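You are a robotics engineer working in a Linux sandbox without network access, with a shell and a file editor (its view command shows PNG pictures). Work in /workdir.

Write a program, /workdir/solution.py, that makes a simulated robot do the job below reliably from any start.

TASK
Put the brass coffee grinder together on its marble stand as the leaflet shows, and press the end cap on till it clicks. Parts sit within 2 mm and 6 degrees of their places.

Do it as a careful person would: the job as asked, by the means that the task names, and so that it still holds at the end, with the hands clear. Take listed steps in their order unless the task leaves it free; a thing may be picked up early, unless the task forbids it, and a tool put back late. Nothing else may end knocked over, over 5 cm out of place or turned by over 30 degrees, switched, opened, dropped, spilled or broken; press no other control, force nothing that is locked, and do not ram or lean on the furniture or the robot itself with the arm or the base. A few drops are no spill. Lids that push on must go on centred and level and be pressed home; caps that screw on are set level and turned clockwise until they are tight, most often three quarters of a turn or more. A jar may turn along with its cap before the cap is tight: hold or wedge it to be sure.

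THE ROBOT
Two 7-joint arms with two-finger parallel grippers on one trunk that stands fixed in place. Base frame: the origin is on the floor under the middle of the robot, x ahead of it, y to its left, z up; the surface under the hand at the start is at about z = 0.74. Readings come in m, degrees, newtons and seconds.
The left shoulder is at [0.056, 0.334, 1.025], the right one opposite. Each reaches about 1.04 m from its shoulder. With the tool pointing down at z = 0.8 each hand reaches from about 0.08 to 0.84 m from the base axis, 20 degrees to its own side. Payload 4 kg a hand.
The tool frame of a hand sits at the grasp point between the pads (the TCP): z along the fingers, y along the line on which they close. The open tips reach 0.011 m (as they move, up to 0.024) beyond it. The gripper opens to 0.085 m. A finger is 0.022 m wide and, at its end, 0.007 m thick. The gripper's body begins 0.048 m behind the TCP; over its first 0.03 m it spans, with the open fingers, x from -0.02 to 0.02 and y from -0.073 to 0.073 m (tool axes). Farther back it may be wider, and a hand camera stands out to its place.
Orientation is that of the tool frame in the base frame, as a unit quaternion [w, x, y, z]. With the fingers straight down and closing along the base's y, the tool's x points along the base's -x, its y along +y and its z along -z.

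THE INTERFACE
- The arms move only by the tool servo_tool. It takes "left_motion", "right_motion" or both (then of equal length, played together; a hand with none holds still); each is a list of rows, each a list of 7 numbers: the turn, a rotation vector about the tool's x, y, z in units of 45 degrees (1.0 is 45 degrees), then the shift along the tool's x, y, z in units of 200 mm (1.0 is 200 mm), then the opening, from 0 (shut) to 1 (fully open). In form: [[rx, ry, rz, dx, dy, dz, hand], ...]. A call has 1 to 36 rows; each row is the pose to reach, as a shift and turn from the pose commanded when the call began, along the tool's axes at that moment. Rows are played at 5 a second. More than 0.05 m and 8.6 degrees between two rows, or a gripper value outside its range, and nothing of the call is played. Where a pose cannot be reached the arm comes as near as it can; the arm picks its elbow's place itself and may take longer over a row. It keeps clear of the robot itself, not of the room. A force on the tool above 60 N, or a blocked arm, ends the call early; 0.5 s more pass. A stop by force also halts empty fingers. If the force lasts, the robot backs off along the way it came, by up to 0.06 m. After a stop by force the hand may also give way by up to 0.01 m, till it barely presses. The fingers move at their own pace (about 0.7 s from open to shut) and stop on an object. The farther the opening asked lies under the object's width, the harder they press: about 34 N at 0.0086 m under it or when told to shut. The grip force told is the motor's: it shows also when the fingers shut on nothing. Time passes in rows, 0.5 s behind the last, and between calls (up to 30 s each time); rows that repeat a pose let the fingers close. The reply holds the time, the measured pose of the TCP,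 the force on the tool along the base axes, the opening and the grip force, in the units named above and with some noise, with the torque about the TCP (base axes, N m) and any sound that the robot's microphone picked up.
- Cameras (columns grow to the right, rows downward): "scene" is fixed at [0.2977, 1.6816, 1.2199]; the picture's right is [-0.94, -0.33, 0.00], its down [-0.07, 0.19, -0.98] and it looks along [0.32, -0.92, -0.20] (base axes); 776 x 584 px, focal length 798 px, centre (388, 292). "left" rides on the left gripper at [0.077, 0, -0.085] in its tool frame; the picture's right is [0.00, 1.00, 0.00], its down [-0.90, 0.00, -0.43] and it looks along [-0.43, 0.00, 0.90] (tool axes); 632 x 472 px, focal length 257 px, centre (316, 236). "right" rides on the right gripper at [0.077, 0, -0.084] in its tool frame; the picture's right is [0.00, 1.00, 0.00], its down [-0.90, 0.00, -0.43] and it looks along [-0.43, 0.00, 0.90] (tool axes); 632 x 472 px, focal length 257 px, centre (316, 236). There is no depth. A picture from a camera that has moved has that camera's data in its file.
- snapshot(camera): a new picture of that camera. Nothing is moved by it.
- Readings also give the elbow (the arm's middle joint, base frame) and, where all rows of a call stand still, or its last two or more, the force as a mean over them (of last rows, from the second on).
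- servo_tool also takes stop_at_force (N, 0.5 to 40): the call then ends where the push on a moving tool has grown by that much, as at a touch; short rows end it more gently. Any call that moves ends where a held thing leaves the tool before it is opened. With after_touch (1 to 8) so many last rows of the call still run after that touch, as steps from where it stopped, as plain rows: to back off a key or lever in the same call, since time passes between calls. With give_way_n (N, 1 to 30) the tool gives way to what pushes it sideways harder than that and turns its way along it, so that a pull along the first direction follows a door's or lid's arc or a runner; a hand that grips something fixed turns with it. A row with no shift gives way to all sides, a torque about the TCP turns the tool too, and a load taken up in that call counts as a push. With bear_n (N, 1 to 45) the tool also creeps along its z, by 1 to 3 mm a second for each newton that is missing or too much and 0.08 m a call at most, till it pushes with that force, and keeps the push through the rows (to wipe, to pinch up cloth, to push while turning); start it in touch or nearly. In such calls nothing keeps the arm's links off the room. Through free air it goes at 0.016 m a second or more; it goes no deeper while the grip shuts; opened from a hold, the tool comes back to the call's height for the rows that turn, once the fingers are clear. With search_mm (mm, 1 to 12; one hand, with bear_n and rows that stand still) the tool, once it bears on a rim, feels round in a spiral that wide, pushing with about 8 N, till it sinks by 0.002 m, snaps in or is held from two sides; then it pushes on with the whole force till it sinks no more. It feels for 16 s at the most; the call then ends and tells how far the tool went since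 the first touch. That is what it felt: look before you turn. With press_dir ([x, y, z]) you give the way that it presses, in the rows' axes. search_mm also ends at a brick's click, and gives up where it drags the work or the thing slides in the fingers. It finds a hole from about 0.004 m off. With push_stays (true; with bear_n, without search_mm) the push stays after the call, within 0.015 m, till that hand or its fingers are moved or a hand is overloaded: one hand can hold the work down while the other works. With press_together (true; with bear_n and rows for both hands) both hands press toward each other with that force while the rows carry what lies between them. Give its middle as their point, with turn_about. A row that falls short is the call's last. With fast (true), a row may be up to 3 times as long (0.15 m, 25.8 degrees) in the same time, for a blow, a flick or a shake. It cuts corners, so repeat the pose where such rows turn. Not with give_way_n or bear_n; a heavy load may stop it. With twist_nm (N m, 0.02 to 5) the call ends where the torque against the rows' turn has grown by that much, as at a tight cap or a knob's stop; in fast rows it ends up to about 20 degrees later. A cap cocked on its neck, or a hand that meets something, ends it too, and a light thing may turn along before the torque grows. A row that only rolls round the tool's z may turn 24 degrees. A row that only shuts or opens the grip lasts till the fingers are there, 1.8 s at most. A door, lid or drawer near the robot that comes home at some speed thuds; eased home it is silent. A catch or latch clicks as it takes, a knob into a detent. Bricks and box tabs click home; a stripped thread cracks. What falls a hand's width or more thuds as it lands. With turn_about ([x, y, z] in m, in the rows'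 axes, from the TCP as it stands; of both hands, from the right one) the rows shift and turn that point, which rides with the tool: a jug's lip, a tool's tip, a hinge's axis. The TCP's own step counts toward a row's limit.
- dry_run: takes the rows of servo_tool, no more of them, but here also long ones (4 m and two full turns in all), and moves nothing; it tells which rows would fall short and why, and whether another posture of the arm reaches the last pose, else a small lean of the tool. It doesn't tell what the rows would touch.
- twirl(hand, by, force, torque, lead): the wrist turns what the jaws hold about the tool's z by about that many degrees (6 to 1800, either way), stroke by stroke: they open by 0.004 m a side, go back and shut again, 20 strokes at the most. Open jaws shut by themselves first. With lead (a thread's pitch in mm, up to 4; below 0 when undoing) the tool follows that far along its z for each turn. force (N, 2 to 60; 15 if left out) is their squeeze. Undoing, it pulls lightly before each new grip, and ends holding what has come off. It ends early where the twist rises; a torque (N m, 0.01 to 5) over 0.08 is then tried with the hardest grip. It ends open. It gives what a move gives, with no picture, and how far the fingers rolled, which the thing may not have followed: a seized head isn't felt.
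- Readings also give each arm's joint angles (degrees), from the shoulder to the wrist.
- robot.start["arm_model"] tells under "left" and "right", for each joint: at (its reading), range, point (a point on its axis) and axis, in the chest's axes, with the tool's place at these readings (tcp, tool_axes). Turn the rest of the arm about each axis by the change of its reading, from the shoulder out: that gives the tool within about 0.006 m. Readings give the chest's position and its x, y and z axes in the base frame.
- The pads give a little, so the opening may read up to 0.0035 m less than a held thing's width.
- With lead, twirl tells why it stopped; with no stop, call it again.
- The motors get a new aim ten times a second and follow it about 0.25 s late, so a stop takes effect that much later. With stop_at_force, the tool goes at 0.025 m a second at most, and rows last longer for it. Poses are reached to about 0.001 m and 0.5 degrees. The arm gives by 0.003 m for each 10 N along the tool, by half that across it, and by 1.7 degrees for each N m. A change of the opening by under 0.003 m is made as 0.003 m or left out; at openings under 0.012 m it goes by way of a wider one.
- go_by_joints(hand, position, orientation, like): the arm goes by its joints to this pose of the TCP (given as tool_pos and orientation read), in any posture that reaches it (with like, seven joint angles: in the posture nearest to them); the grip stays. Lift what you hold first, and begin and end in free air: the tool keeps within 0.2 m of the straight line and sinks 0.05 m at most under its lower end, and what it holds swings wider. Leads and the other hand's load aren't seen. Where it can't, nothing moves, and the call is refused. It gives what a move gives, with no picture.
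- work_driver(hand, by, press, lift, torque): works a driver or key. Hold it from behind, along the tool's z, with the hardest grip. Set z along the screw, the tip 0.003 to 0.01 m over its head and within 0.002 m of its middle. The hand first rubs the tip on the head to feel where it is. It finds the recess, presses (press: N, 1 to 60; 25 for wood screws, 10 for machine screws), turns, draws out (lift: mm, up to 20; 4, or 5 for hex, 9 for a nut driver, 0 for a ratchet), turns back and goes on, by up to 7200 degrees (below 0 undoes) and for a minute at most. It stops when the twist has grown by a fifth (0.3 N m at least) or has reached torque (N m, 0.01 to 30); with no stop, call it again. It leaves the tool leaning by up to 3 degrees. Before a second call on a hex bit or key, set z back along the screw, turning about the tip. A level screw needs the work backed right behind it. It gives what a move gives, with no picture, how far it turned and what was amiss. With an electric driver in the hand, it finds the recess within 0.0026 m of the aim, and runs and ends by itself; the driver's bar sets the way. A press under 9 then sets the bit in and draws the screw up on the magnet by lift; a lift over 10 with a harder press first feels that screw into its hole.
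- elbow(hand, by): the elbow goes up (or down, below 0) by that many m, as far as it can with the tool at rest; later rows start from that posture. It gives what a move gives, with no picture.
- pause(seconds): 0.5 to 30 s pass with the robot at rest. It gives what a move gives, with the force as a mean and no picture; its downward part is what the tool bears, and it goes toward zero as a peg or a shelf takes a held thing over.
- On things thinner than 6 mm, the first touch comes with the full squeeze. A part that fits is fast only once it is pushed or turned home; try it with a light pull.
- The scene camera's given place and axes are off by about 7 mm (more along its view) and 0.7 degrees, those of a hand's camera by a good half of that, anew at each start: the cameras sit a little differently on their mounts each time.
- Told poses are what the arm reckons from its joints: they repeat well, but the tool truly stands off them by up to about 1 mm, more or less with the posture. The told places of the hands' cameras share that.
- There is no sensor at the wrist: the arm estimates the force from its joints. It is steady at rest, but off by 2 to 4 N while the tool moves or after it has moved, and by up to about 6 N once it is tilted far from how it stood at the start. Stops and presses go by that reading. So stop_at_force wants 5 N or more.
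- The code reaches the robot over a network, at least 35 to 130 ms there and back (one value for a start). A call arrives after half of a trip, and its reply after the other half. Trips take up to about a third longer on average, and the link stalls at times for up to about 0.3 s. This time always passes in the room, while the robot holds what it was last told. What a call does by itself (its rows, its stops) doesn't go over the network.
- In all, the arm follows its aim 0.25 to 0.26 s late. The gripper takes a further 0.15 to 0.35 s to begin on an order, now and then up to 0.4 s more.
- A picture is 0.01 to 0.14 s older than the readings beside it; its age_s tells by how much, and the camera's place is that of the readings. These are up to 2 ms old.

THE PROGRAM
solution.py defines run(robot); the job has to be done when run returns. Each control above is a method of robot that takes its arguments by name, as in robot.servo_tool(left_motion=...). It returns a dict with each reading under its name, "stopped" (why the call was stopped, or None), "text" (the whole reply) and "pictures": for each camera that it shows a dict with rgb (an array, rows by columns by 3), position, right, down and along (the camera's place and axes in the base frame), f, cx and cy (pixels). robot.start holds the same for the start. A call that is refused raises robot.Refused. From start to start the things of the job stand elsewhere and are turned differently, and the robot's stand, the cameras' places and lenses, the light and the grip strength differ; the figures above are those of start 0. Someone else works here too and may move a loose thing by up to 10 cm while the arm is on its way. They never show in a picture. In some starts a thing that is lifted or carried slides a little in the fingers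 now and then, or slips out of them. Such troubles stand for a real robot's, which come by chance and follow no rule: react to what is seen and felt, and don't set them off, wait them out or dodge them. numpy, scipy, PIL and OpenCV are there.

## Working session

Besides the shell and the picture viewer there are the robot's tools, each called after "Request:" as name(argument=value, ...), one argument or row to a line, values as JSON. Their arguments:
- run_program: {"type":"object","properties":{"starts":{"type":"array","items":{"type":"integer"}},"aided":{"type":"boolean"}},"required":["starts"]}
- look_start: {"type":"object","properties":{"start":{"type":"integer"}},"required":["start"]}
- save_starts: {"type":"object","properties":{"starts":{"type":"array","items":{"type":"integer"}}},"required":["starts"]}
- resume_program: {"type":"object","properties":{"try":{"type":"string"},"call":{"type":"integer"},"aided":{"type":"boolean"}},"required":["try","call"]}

Start 0 reads:
clock: 0.0
left_tool_pos: [0.2941, 0.5839, 1.1009]
left_orientation: [0.0, 0.0, 1.0, 0.0]
left_contact_force: [0.0, 0.0, 0.0]
left_wrist_torque: [0.0, 0.0, 0.0]
left_grip_width: 0.0851
left_gripper_force: 0.0
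left_joint angles: [-49.0, 4.5, -1.6, 91.6, 0.1, 83.8, -132.6]
left_elbow: [0.0781, 0.359, 1.444]
right_tool_pos: [0.4299, -0.164, 1.0902]
right_orientation: [0.0, 0.001, 1.0, 0.0]
right_contact_force: [0.0, 0.0, 0.0]
right_wrist_torque: [0.0, 0.0, 0.0]
right_grip_width: 0.0851
right_gripper_force: 0.0
right_joint angles: [-8.5, 17.8, -45.2, 82.6, 12.6, 84.7, 143.5]
right_elbow: [0.1819, -0.356, 1.4269]
chest position: [-0.0, 0.0, 1.0248]
chest axes: [[1.0, 0.0, 0.0], [0.0, 1.0, 0.0], [0.0, 0.0, 1.0]]
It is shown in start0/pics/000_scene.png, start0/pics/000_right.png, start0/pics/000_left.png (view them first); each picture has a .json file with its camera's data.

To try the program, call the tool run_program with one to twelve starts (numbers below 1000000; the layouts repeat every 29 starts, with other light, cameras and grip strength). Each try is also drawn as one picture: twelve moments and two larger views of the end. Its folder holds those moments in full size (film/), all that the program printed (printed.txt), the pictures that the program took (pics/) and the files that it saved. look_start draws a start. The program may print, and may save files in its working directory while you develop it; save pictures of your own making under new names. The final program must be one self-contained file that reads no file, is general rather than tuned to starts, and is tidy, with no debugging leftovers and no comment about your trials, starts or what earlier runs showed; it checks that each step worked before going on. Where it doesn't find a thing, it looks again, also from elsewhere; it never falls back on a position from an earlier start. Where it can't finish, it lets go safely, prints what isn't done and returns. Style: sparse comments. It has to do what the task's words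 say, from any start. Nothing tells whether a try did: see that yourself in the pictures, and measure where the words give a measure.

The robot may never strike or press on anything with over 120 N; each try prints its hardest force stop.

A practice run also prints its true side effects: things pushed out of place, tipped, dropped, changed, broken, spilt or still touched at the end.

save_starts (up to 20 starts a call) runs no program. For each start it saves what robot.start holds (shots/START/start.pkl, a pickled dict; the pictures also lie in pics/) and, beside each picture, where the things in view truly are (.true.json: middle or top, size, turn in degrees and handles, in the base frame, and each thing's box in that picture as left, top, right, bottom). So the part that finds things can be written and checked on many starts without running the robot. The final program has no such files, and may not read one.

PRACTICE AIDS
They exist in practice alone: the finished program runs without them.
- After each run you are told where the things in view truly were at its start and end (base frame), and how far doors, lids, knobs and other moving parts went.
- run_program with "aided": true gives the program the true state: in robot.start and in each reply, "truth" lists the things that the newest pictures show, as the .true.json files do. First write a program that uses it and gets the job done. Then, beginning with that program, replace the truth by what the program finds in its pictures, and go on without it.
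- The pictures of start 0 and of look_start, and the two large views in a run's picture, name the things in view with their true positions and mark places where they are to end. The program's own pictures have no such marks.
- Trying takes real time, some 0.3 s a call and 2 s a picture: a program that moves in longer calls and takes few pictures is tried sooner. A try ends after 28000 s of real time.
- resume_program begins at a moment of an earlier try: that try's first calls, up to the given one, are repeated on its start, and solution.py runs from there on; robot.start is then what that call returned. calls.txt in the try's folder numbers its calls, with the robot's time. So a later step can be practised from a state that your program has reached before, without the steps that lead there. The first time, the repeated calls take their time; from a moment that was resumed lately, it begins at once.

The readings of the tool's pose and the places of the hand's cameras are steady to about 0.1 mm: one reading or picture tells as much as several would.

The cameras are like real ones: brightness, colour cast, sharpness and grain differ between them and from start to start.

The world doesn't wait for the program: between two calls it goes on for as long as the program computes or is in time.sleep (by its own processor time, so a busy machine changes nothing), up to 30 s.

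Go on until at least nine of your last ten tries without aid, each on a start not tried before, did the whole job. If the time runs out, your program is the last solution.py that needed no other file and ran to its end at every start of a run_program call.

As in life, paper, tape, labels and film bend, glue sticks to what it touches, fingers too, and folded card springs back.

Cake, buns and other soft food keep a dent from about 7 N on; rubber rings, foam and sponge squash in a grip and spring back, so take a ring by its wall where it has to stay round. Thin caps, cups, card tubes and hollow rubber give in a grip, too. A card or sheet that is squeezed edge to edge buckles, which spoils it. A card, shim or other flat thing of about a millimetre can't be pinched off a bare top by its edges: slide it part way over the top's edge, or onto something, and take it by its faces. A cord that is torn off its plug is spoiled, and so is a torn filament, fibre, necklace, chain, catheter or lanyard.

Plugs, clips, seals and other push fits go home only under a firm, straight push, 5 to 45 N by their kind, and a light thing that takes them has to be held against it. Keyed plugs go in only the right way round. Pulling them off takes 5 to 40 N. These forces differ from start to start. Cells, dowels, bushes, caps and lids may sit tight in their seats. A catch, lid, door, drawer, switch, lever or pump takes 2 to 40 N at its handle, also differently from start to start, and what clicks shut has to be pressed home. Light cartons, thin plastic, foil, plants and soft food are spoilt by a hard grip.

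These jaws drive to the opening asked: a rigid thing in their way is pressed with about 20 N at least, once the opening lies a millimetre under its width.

```bash
cd /workdir; ls -laR . | head -50; for f in start0/pics/*.json; do echo $f; cat $f; echo; done; nproc; free -g; python3 --version
```

```text
.:
total 16
drwxr-xr-x  4 agent agent 4096 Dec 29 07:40 .
drwxr-xr-x 22 root  root  4096 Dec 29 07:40 ..
drwxr-xr-x  2 agent agent 4096 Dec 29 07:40 pics
drwxr-xr-x  3 agent agent 4096 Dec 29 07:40 start0

./pics:
total 8
drwxr-xr-x 2 agent agent 4096 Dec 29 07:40 .
drwxr-xr-x 4 agent agent 4096 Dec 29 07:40 ..

./start0:
total 12
drwxr-xr-x 3 agent agent 4096 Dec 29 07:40 .
drwxr-xr-x 4 agent agent 4096 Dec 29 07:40 ..
drwxr-xr-x 2 agent agent 4096 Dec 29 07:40 pics

./start0/pics:
total 1472
drwxr-xr-x 2 agent agent   4096 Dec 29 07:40 .
drwxr-xr-x 3 agent agent   4096 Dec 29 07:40 ..
-rw-r--r-- 1 agent agent    195 Jan  1  1970 000_left.json
-rw-r--r-- 1 agent agent 377603 Jan  1  1970 000_left.png
-rw-r--r-- 1 agent agent    194 Jan  1  1970 000_right.json
-rw-r--r-- 1 agent agent 454987 Jan  1  1970 000_right.png
-rw-r--r-- 1 agent agent    199 Jan  1  1970 000_scene.json
-rw-r--r-- 1 agent agent 647160 Jan  1  1970 000_scene.png
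start0/pics/000_left.json
{"position": [0.2159, 0.5849, 1.1857], "right": [-0.0006, 1.0, -0.0003], "down": [0.9033, 0.0007, 0.429], "along": [0.429, -0.0001, -0.9033], "f": 257.0, "cx": 316.0, "cy": 236.0, "age_s": 0.038}
start0/pics/000_right.json
{"position": [0.3526, -0.1633, 1.1743], "right": [0.0006, 1.0, 0.0], "down": [0.9027, -0.0006, 0.4302], "along": [0.4302, -0.0002, -0.9027], "f": 257.0, "cx": 316.0, "cy": 236.0, "age_s": 0.025}
start0/pics/000_scene.json
{"position": [0.2977, 1.6816, 1.2199], "right": [-0.9436, -0.3311, 0.0], "down": [-0.0678, 0.1934, -0.9788], "along": [0.3241, -0.9236, -0.2049], "f": 798.4, "cx": 388.0, "cy": 292.0, "age_s": 0.061}
2
               total        used        free      shared  buff/cache   available
Mem:               3           0           3           0           0           3
Swap:              0           0           0
Python 3.13.15
```

View /workdir/start0/pics/000_scene.png

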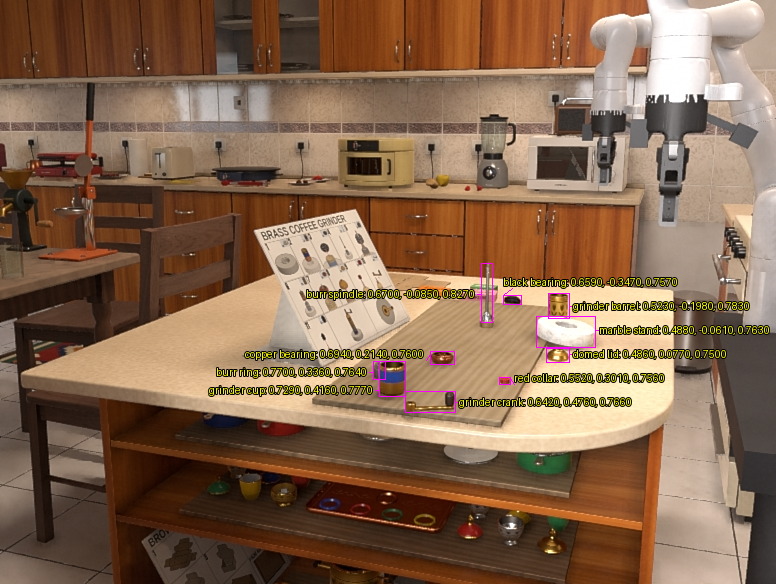

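View /workdir/start0/pics/000_right.png

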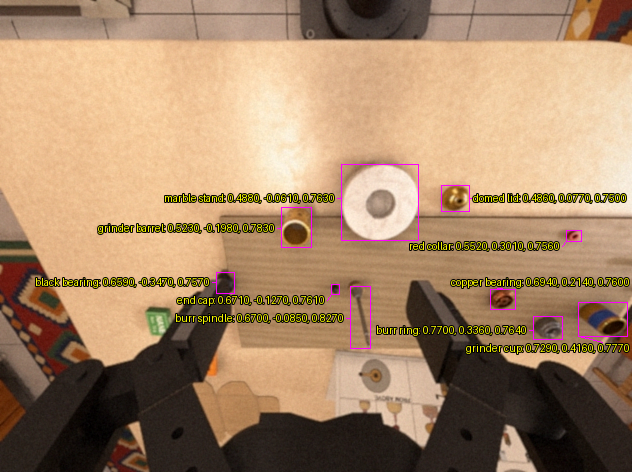

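View /workdir/start0/pics/000_left.png

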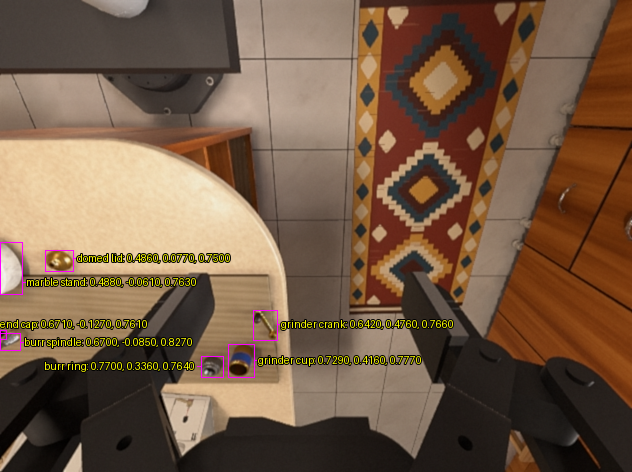

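Request:
save_starts(
  starts=[0,1,2,3,4,5,6,7,8,9,10,11,12,13,14,15,16,17,18,19],
)

```text
shots/0: start.pkl, pics/000_scene.true.json, pics/000_right.true.json, pics/000_left.true.json
shots/1: start.pkl, pics/000_scene.true.json, pics/000_right.true.json, pics/000_left.true.json
shots/2: start.pkl, pics/000_scene.true.json, pics/000_right.true.json, pics/000_left.true.json
shots/3: start.pkl, pics/000_scene.true.json, pics/000_right.true.json, pics/000_left.true.json
shots/4: start.pkl, pics/000_scene.true.json, pics/000_right.true.json, pics/000_left.true.json
shots/5: start.pkl, pics/000_scene.true.json, pics/000_right.true.json, pics/000_left.true.json
shots/6: start.pkl, pics/000_scene.true.json, pics/000_right.true.json, pics/000_left.true.json
shots/7: start.pkl, pics/000_scene.true.json, pics/000_right.true.json, pics/000_left.true.json
shots/8: start.pkl, pics/000_scene.true.json, pics/000_right.true.json, pics/000_left.true.json
shots/9: start.pkl, pics/000_scene.true.json, pics/000_right.true.json, pics/000_left.true.json
shots/10: start.pkl, pics/000_scene.true.json, pics/000_right.true.json, pics/000_left.true.json
shots/11: start.pkl, pics/000_scene.true.json, pics/000_right.true.json, pics/000_left.true.json
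shots/12: start.pkl, pics/000_scene.true.json, pics/000_right.true.json, pics/000_left.true.json
shots/13: start.pkl, pics/000_scene.true.json, pics/000_right.true.json, pics/000_left.true.json
shots/14: start.pkl, pics/000_scene.true.json, pics/000_right.true.json, pics/000_left.true.json
shots/15: start.pkl, pics/000_scene.true.json, pics/000_right.true.json, pics/000_left.true.json
shots/16: start.pkl, pics/000_scene.true.json, pics/000_right.true.json, pics/000_left.true.json
shots/17: start.pkl, pics/000_scene.true.json, pics/000_right.true.json, pics/000_left.true.json
shots/18: start.pkl, pics/000_scene.true.json, pics/000_right.true.json, pics/000_left.true.json
shots/19: start.pkl, pics/000_scene.true.json, pics/000_right.true.json, pics/000_left.true.json
```

Request:
look_start(
  start=1,
)

```text
clock: 0.0
left_tool_pos: [0.5206, 0.1566, 1.0329]
left_orientation: [0.0, 0.0, 1.0, 0.0]
left_contact_force: [0.0, 0.0, 0.0]
left_wrist_torque: [0.0, 0.0, 0.0]
left_grip_width: 0.0851
left_gripper_force: 0.1
left_joint angles: [-0.2, 30.1, -35.7, 74.4, 17.3, 80.8, 145.5]
left_elbow: [0.2679, 0.3372, 1.3908]
right_tool_pos: [0.2838, -0.5957, 1.0841]
right_orientation: [0.0, 0.0, 1.0, 0.0]
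right_contact_force: [0.0, 0.0, 0.0]
right_wrist_torque: [0.0, 0.0, 0.0]
right_grip_width: 0.0851
right_gripper_force: 0.0
right_joint angles: [-50.9, 5.1, -0.8, 94.1, 0.1, 80.8, -129.9]
right_elbow: [0.079, -0.3621, 1.4441]
chest position: [-0.0, -0.0, 1.0246]
chest axes: [[1.0, 0.0, 0.0], [0.0, 1.0, 0.0], [0.0, 0.0, 1.0]]
pictures: runs/002_start1/pics/000_scene.png, runs/002_start1/pics/000_right.png, runs/002_start1/pics/000_left.png
```

```bash
cd /workdir; ls shots/0 shots/0/pics; for f in shots/0/pics/*.true.json; do echo $f; cat $f; echo; done; python3 -c "
import pickle
d=pickle.load(open('shots/0/start.pkl','rb'))
for k,v in d.items():
    if k=='pictures':
        for c,p in v.items(): print(c,{a:(b if a!='rgb' else b.shape) for a,b in p.items()})
    else: print(k,':',v)
"; pip list 2>/dev/null
```

```text
shots/0:
pics
start.pkl

shots/0/pics:
000_left.json
000_left.png
000_left.true.json
000_right.json
000_right.png
000_right.true.json
000_scene.json
000_scene.png
000_scene.true.json
shots/0/pics/000_left.true.json
{"time_s": 0.0, "things": [{"name": "marble stand", "centre": [0.488, -0.061, 0.763], "size": [0.124, 0.124, 0.03], "yaw": -44.0, "tilt": 8, "foot_top_z": [0.737, 0.789], "box": [0, 242, 22, 294]}, {"name": "grinder cup", "centre": [0.729, 0.416, 0.777], "size": [0.046, 0.046, 0.05], "yaw": 59.0, "tilt": 0, "foot_top_z": [0.752, 0.802], "box": [228, 344, 254, 377]}, {"name": "black bearing", "centre": [0.659, -0.347, 0.757], "size": [0.046, 0.046, 0.016], "yaw": -109.0, "tilt": 37, "foot_top_z": [0.734, 0.78]}, {"name": "burr spindle", "centre": [0.67, -0.085, 0.827], "size": [0.026, 0.026, 0.148], "yaw": -90.0, "tilt": 0, "foot_top_z": [0.753, 0.901], "box": [0, 333, 20, 350]}, {"name": "burr ring", "centre": [0.77, 0.336, 0.764], "size": [0.046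, 0.046, 0.024], "yaw": 131.0, "tilt": 0, "foot_top_z": [0.752, 0.776], "box": [201, 356, 223, 377]}, {"name": "grinder barrel", "centre": [0.523, -0.198, 0.783], "size": [0.046, 0.046, 0.062], "yaw": -37.0, "tilt": 0, "foot_top_z": [0.752, 0.814]}, {"name": "copper bearing", "centre": [0.694, 0.214, 0.76], "size": [0.046, 0.046, 0.016], "yaw": 0.0, "tilt": 0, "foot_top_z": [0.752, 0.768]}, {"name": "domed lid", "centre": [0.486, 0.077, 0.75], "size": [0.046, 0.046, 0.021], "yaw": 107.0, "tilt": 0, "foot_top_z": [0.74, 0.761], "box": [45, 250, 73, 271]}, {"name": "red collar", "centre": [0.552, 0.301, 0.756], "size": [0.019, 0.019, 0.008], "yaw": 14.0, "tilt": 0, "foot_top_z": [0.752, 0.76]}, {"name": "grinder crank", "centre": [0.642, 0.476, 0.766], "size": [0.082, 0.018, 0.029], "yaw": -157.0, "tilt": 0, "foot_top_z": [0.752, 0.781], "box": [253, 310, 277, 340]}, {"name": "end cap", "centre": [0.671, -0.127, 0.761], "size": [0.016, 0.016, 0.018], "yaw": -160.0, "tilt": 0, "foot_top_z": [0.752, 0.77], "box": [0, 330, 6, 339]}]}
shots/0/pics/000_right.true.json
{"time_s": 0.0, "things": [{"name": "marble stand", "centre": [0.488, -0.061, 0.763], "size": [0.124, 0.124, 0.03], "yaw": -44.0, "tilt": 8, "foot_top_z": [0.737, 0.789], "box": [341, 164, 418, 240]}, {"name": "grinder cup", "centre": [0.729, 0.416, 0.777], "size": [0.046, 0.046, 0.05], "yaw": 59.0, "tilt": 0, "foot_top_z": [0.752, 0.802], "box": [578, 302, 627, 336]}, {"name": "black bearing", "centre": [0.659, -0.347, 0.757], "size": [0.046, 0.046, 0.016], "yaw": -109.0, "tilt": 37, "foot_top_z": [0.734, 0.78], "box": [216, 272, 234, 293]}, {"name": "burr spindle", "centre": [0.67, -0.085, 0.827], "size": [0.026, 0.026, 0.148], "yaw": -90.0, "tilt": 0, "foot_top_z": [0.753, 0.901], "box": [350, 286, 370, 348]},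 {"name": "burr ring", "centre": [0.77, 0.336, 0.764], "size": [0.046, 0.046, 0.024], "yaw": 131.0, "tilt": 0, "foot_top_z": [0.752, 0.776], "box": [533, 316, 562, 339]}, {"name": "grinder barrel", "centre": [0.523, -0.198, 0.783], "size": [0.046, 0.046, 0.062], "yaw": -37.0, "tilt": 0, "foot_top_z": [0.752, 0.814], "box": [281, 207, 311, 247]}, {"name": "copper bearing", "centre": [0.694, 0.214, 0.76], "size": [0.046, 0.046, 0.016], "yaw": 0.0, "tilt": 0, "foot_top_z": [0.752, 0.768], "box": [490, 289, 515, 309]}, {"name": "domed lid", "centre": [0.486, 0.077, 0.75], "size": [0.046, 0.046, 0.021], "yaw": 107.0, "tilt": 0, "foot_top_z": [0.74, 0.761], "box": [441, 185, 469, 211]}, {"name": "red collar", "centre": [0.552, 0.301, 0.756], "size": [0.019, 0.019, 0.008], "yaw": 14.0, "tilt": 0, "foot_top_z": [0.752, 0.76], "box": [566, 230, 581, 241]}, {"name": "grinder crank", "centre": [0.642, 0.476, 0.766], "size": [0.082, 0.018, 0.029], "yaw": -157.0, "tilt": 0, "foot_top_z": [0.752, 0.781]}, {"name": "end cap", "centre": [0.671, -0.127, 0.761], "size": [0.016, 0.016, 0.018], "yaw": -160.0, "tilt": 0, "foot_top_z": [0.752, 0.77], "box": [331, 284, 339, 294]}]}
shots/0/pics/000_scene.true.json
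{"time_s": 0.0, "things": [{"name": "marble stand", "centre": [0.488, -0.061, 0.763], "size": [0.124, 0.124, 0.03], "yaw": -44.0, "tilt": 8, "foot_top_z": [0.737, 0.789], "box": [536, 316, 595, 347]}, {"name": "grinder cup", "centre": [0.729, 0.416, 0.777], "size": [0.046, 0.046, 0.05], "yaw": 59.0, "tilt": 0, "foot_top_z": [0.752, 0.802], "box": [379, 361, 405, 396]}, {"name": "black bearing", "centre": [0.659, -0.347, 0.757], "size": [0.046, 0.046, 0.016], "yaw": -109.0, "tilt": 37, "foot_top_z": [0.734, 0.78], "box": [503, 295, 521, 304]}, {"name": "burr spindle", "centre": [0.67, -0.085, 0.827], "size": [0.026, 0.026, 0.148], "yaw": -90.0, "tilt": 0, "foot_top_z": [0.753, 0.901], "box": [481, 263, 492, 322]}, {"name": "burr ring", "centre": [0.77, 0.336, 0.764], "size": [0.046, 0.046, 0.024], "yaw": 131.0, "tilt": 0, "foot_top_z": [0.752, 0.776], "box": [373, 361, 385, 379]}, {"name": "grinder barrel", "centre": [0.523, -0.198, 0.783], "size": [0.046, 0.046, 0.062], "yaw": -37.0, "tilt": 0, "foot_top_z": [0.752, 0.814], "box": [548, 293, 569, 318]}, {"name": "copper bearing", "centre": [0.694, 0.214, 0.76], "size": [0.046, 0.046, 0.016], "yaw": 0.0, "tilt": 0, "foot_top_z": [0.752, 0.768], "box": [430, 351, 454, 364]}, {"name": "domed lid", "centre": [0.486, 0.077, 0.75], "size": [0.046, 0.046, 0.021], "yaw": 107.0, "tilt": 0, "foot_top_z": [0.74, 0.761], "box": [546, 348, 569, 362]}, {"name": "red collar", "centre": [0.552, 0.301, 0.756], "size": [0.019, 0.019, 0.008], "yaw": 14.0, "tilt": 0, "foot_top_z": [0.752, 0.76], "box": [499, 377, 510, 384]}, {"name": "grinder crank", "centre": [0.642, 0.476, 0.766], "size": [0.082, 0.018, 0.029], "yaw": -157.0, "tilt": 0, "foot_top_z": [0.752, 0.781], "box": [405, 391, 455, 412]}, {"name": "end cap", "centre": [0.671, -0.127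, 0.761], "size": [0.016, 0.016, 0.018], "yaw": -160.0, "tilt": 0, "foot_top_z": [0.752, 0.77]}]}
stopped : None
text : clock: 0.0
left_tool_pos: [0.2941, 0.5839, 1.1009]
left_orientation: [0.0, 0.0, 1.0, 0.0]
left_contact_force: [0.0, 0.0, 0.0]
left_wrist_torque: [0.0, 0.0, 0.0]
left_grip_width: 0.0851
left_gripper_force: 0.0
left_joint angles: [-49.0, 4.5, -1.6, 91.6, 0.1, 83.8, -132.6]
left_elbow: [0.0781, 0.359, 1.444]
right_tool_pos: [0.4299, -0.164, 1.0902]
right_orientation: [0.0, 0.001, 1.0, 0.0]
right_contact_force: [0.0, 0.0, 0.0]
right_wrist_torque: [0.0, 0.0, 0.0]
right_grip_width: 0.0851
right_gripper_force: 0.0
right_joint angles: [-8.5, 17.8, -45.2, 82.6, 12.6, 84.7, 143.5]
right_elbow: [0.1819, -0.356, 1.4269]
chest position: [-0.0, 0.0, 1.0248]
chest axes: [[1.0, 0.0, 0.0], [0.0, 1.0, 0.0], [0.0, 0.0, 1.0]]
clock : 0.0
left_tool_pos : [0.2941, 0.5839, 1.1009]
left_orientation : [0.0, 0.0, 1.0, 0.0]
left_contact_force : [0.0, 0.0, 0.0]
left_wrist_torque : [0.0, 0.0, 0.0]
left_grip_width : 0.0851
left_gripper_force : 0.0
left_joint angles : [-49.0, 4.5, -1.6, 91.6, 0.1, 83.8, -132.6]
left_elbow : [0.0781, 0.359, 1.444]
right_tool_pos : [0.4299, -0.164, 1.0902]
right_orientation : [0.0, 0.001, 1.0, 0.0]
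right_contact_force : [0.0, 0.0, 0.0]
right_wrist_torque : [0.0, 0.0, 0.0]
right_grip_width : 0.0851
right_gripper_force : 0.0
right_joint angles : [-8.5, 17.8, -45.2, 82.6, 12.6, 84.7, 143.5]
right_elbow : [0.1819, -0.356, 1.4269]
chest position : [-0.0, 0.0, 1.0248]
chest axes : [[1.0, 0.0, 0.0], [0.0, 1.0, 0.0], [0.0, 0.0, 1.0]]
scene {'position': array([0.2977, 1.6816, 1.2199]), 'right': array([-0.9436, -0.3311,  0.    ]), 'down': array([-0.0678,  0.1934, -0.9788]), 'along': array([ 0.3241, -0.9236, -0.2049]), 'f': 798.4, 'cx': 388.0, 'cy': 292.0, 'age_s': 0.061, 'rgb': (584, 776, 3)}
right {'position': array([ 0.3526, -0.1633,  1.1743]), 'right': array([6.e-04, 1.e+00, 0.e+00]), 'down': array([ 9.027e-01, -6.000e-04,  4.302e-01]), 'along': array([ 4.302e-01, -2.000e-04, -9.027e-01]), 'f': 257.0, 'cx': 316.0, 'cy': 236.0, 'age_s': 0.025, 'rgb': (472, 632, 3)}
left {'position': array([0.2159, 0.5849, 1.1857]), 'right': array([-6.e-04,  1.e+00, -3.e-04]), 'down': array([9.033e-01, 7.000e-04, 4.290e-01]), 'along': array([ 4.290e-01, -1.000e-04, -9.033e-01]), 'f': 257.0, 'cx': 316.0, 'cy': 236.0, 'age_s': 0.038, 'rgb': (472, 632, 3)}
arm_model : {'left': {'at': [-49.01, 4.54, -1.6, 91.65, 0.14, 83.81, -132.62], 'range': [[-175.0, 175.0], [-126.0, 126.0], [-175.0, 175.0], [2.0, 145.0], [-175.0, 175.0], [-117.0, 117.0], [-175.0, 175.0]], 'point': [[0.06, 0.33, -0.1284], [0.0559, 0.3335, 0.0], [0.0621, 0.3503, 0.2097], [0.0777, 0.3585, 0.4195], [0.2226, 0.5068, 0.397], [0.294, 0.5842, 0.3856], [0.2941, 0.5841, 0.2181]], 'axis': [[0.0, 0.0, -1.0], [-0.7548, 0.6559, 0.0], [0.0519, 0.0598, 0.9969], [-0.7363, 0.6767, -0.0022], [0.6729, 0.7318, -0.1078], [-0.7361, 0.6769, 0.0003], [-0.0002, 0.0002, -1.0]], 'slides': [False, False, False, False, False, False, False], 'tcp': [0.2941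, 0.5841, 0.0761], 'tool_axes': [[-1.0, -0.0003, 0.0002], [-0.0003, 1.0, 0.0002], [-0.0002, 0.0002, -1.0]]}, 'right': {'at': [-8.51, 17.77, -45.2, 82.61, 12.56, 84.74, 143.5], 'range': [[-175.0, 175.0], [-126.0, 126.0], [-175.0, 175.0], [2.0, 145.0], [-175.0, 175.0], [-117.0, 117.0], [-175.0, 175.0]], 'point': [[0.06, -0.33, -0.1284], [0.0592, -0.3353, 0.0], [0.1218, -0.3511, 0.2003], [0.1817, -0.3556, 0.4021], [0.3451, -0.2272, 0.3845], [0.4298, -0.1643, 0.3749], [0.4298, -0.1641, 0.2074]], 'axis': [[0.0, 0.0, 1.0], [0.148, 0.989, 0.0], [-0.3019, 0.0452, -0.9523], [-0.564, 0.7969, 0.2166], [-0.8011, -0.5916, 0.0908], [-0.5941, 0.8044, 0.0001], [-0.0007, -0.0006, 1.0]], 'slides': [False, False, False, False, False, False, False], 'tcp': [0.4299, -0.164, 0.0654], 'tool_axes': [[-1.0, 0.001, -0.0007], [0.001, 1.0, 0.0006], [0.0007, 0.0006, -1.0]]}}
```

View /workdir/runs/002_start1/pics/000_scene.png

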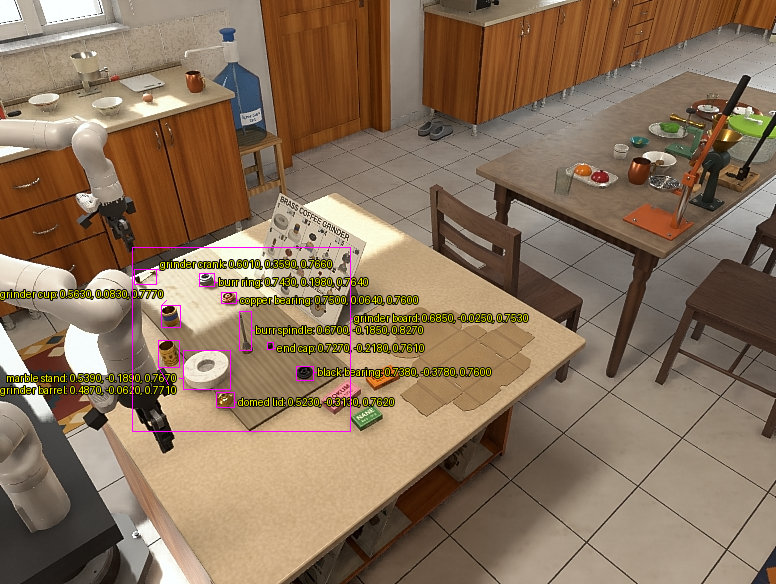

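View /workdir/runs/002_start1/pics/000_left.png

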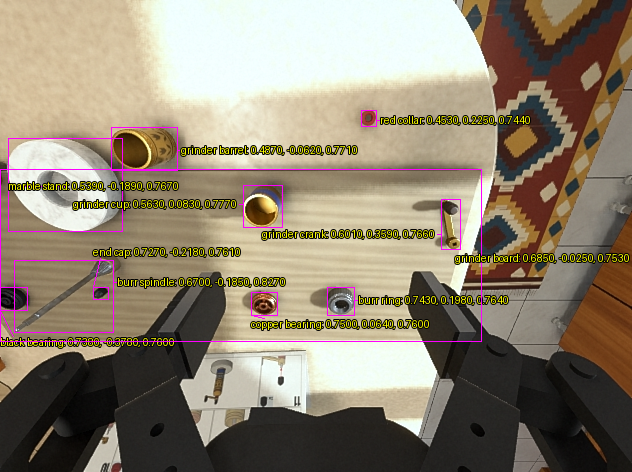

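Request:
save_starts(
  starts=[20,21,22,23,24,25,26,27,28,29,30,31,32,33,34,35,36,37,38,39],
)

```text
shots/20: start.pkl, pics/000_scene.true.json, pics/000_right.true.json, pics/000_left.true.json
shots/21: start.pkl, pics/000_scene.true.json, pics/000_right.true.json, pics/000_left.true.json
shots/22: start.pkl, pics/000_scene.true.json, pics/000_right.true.json, pics/000_left.true.json
shots/23: start.pkl, pics/000_scene.true.json, pics/000_right.true.json, pics/000_left.true.json
shots/24: start.pkl, pics/000_scene.true.json, pics/000_right.true.json, pics/000_left.true.json
shots/25: start.pkl, pics/000_scene.true.json, pics/000_right.true.json, pics/000_left.true.json
shots/26: start.pkl, pics/000_scene.true.json, pics/000_right.true.json, pics/000_left.true.json
shots/27: start.pkl, pics/000_scene.true.json, pics/000_right.true.json, pics/000_left.true.json
shots/28: start.pkl, pics/000_scene.true.json, pics/000_right.true.json, pics/000_left.true.json
shots/29: start.pkl, pics/000_scene.true.json, pics/000_right.true.json, pics/000_left.true.json
shots/30: start.pkl, pics/000_scene.true.json, pics/000_right.true.json, pics/000_left.true.json
shots/31: start.pkl, pics/000_scene.true.json, pics/000_right.true.json, pics/000_left.true.json
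shots/32: start.pkl, pics/000_scene.true.json, pics/000_right.true.json, pics/000_left.true.json
shots/33: start.pkl, pics/000_scene.true.json, pics/000_right.true.json, pics/000_left.true.json
shots/34: start.pkl, pics/000_scene.true.json, pics/000_right.true.json, pics/000_left.true.json
shots/35: start.pkl, pics/000_scene.true.json, pics/000_right.true.json, pics/000_left.true.json
shots/36: start.pkl, pics/000_scene.true.json, pics/000_right.true.json, pics/000_left.true.json
shots/37: start.pkl, pics/000_scene.true.json, pics/000_right.true.json, pics/000_left.true.json
shots/38: start.pkl, pics/000_scene.true.json, pics/000_right.true.json, pics/000_left.true.json
shots/39: start.pkl, pics/000_scene.true.json, pics/000_right.true.json, pics/000_left.true.json
```

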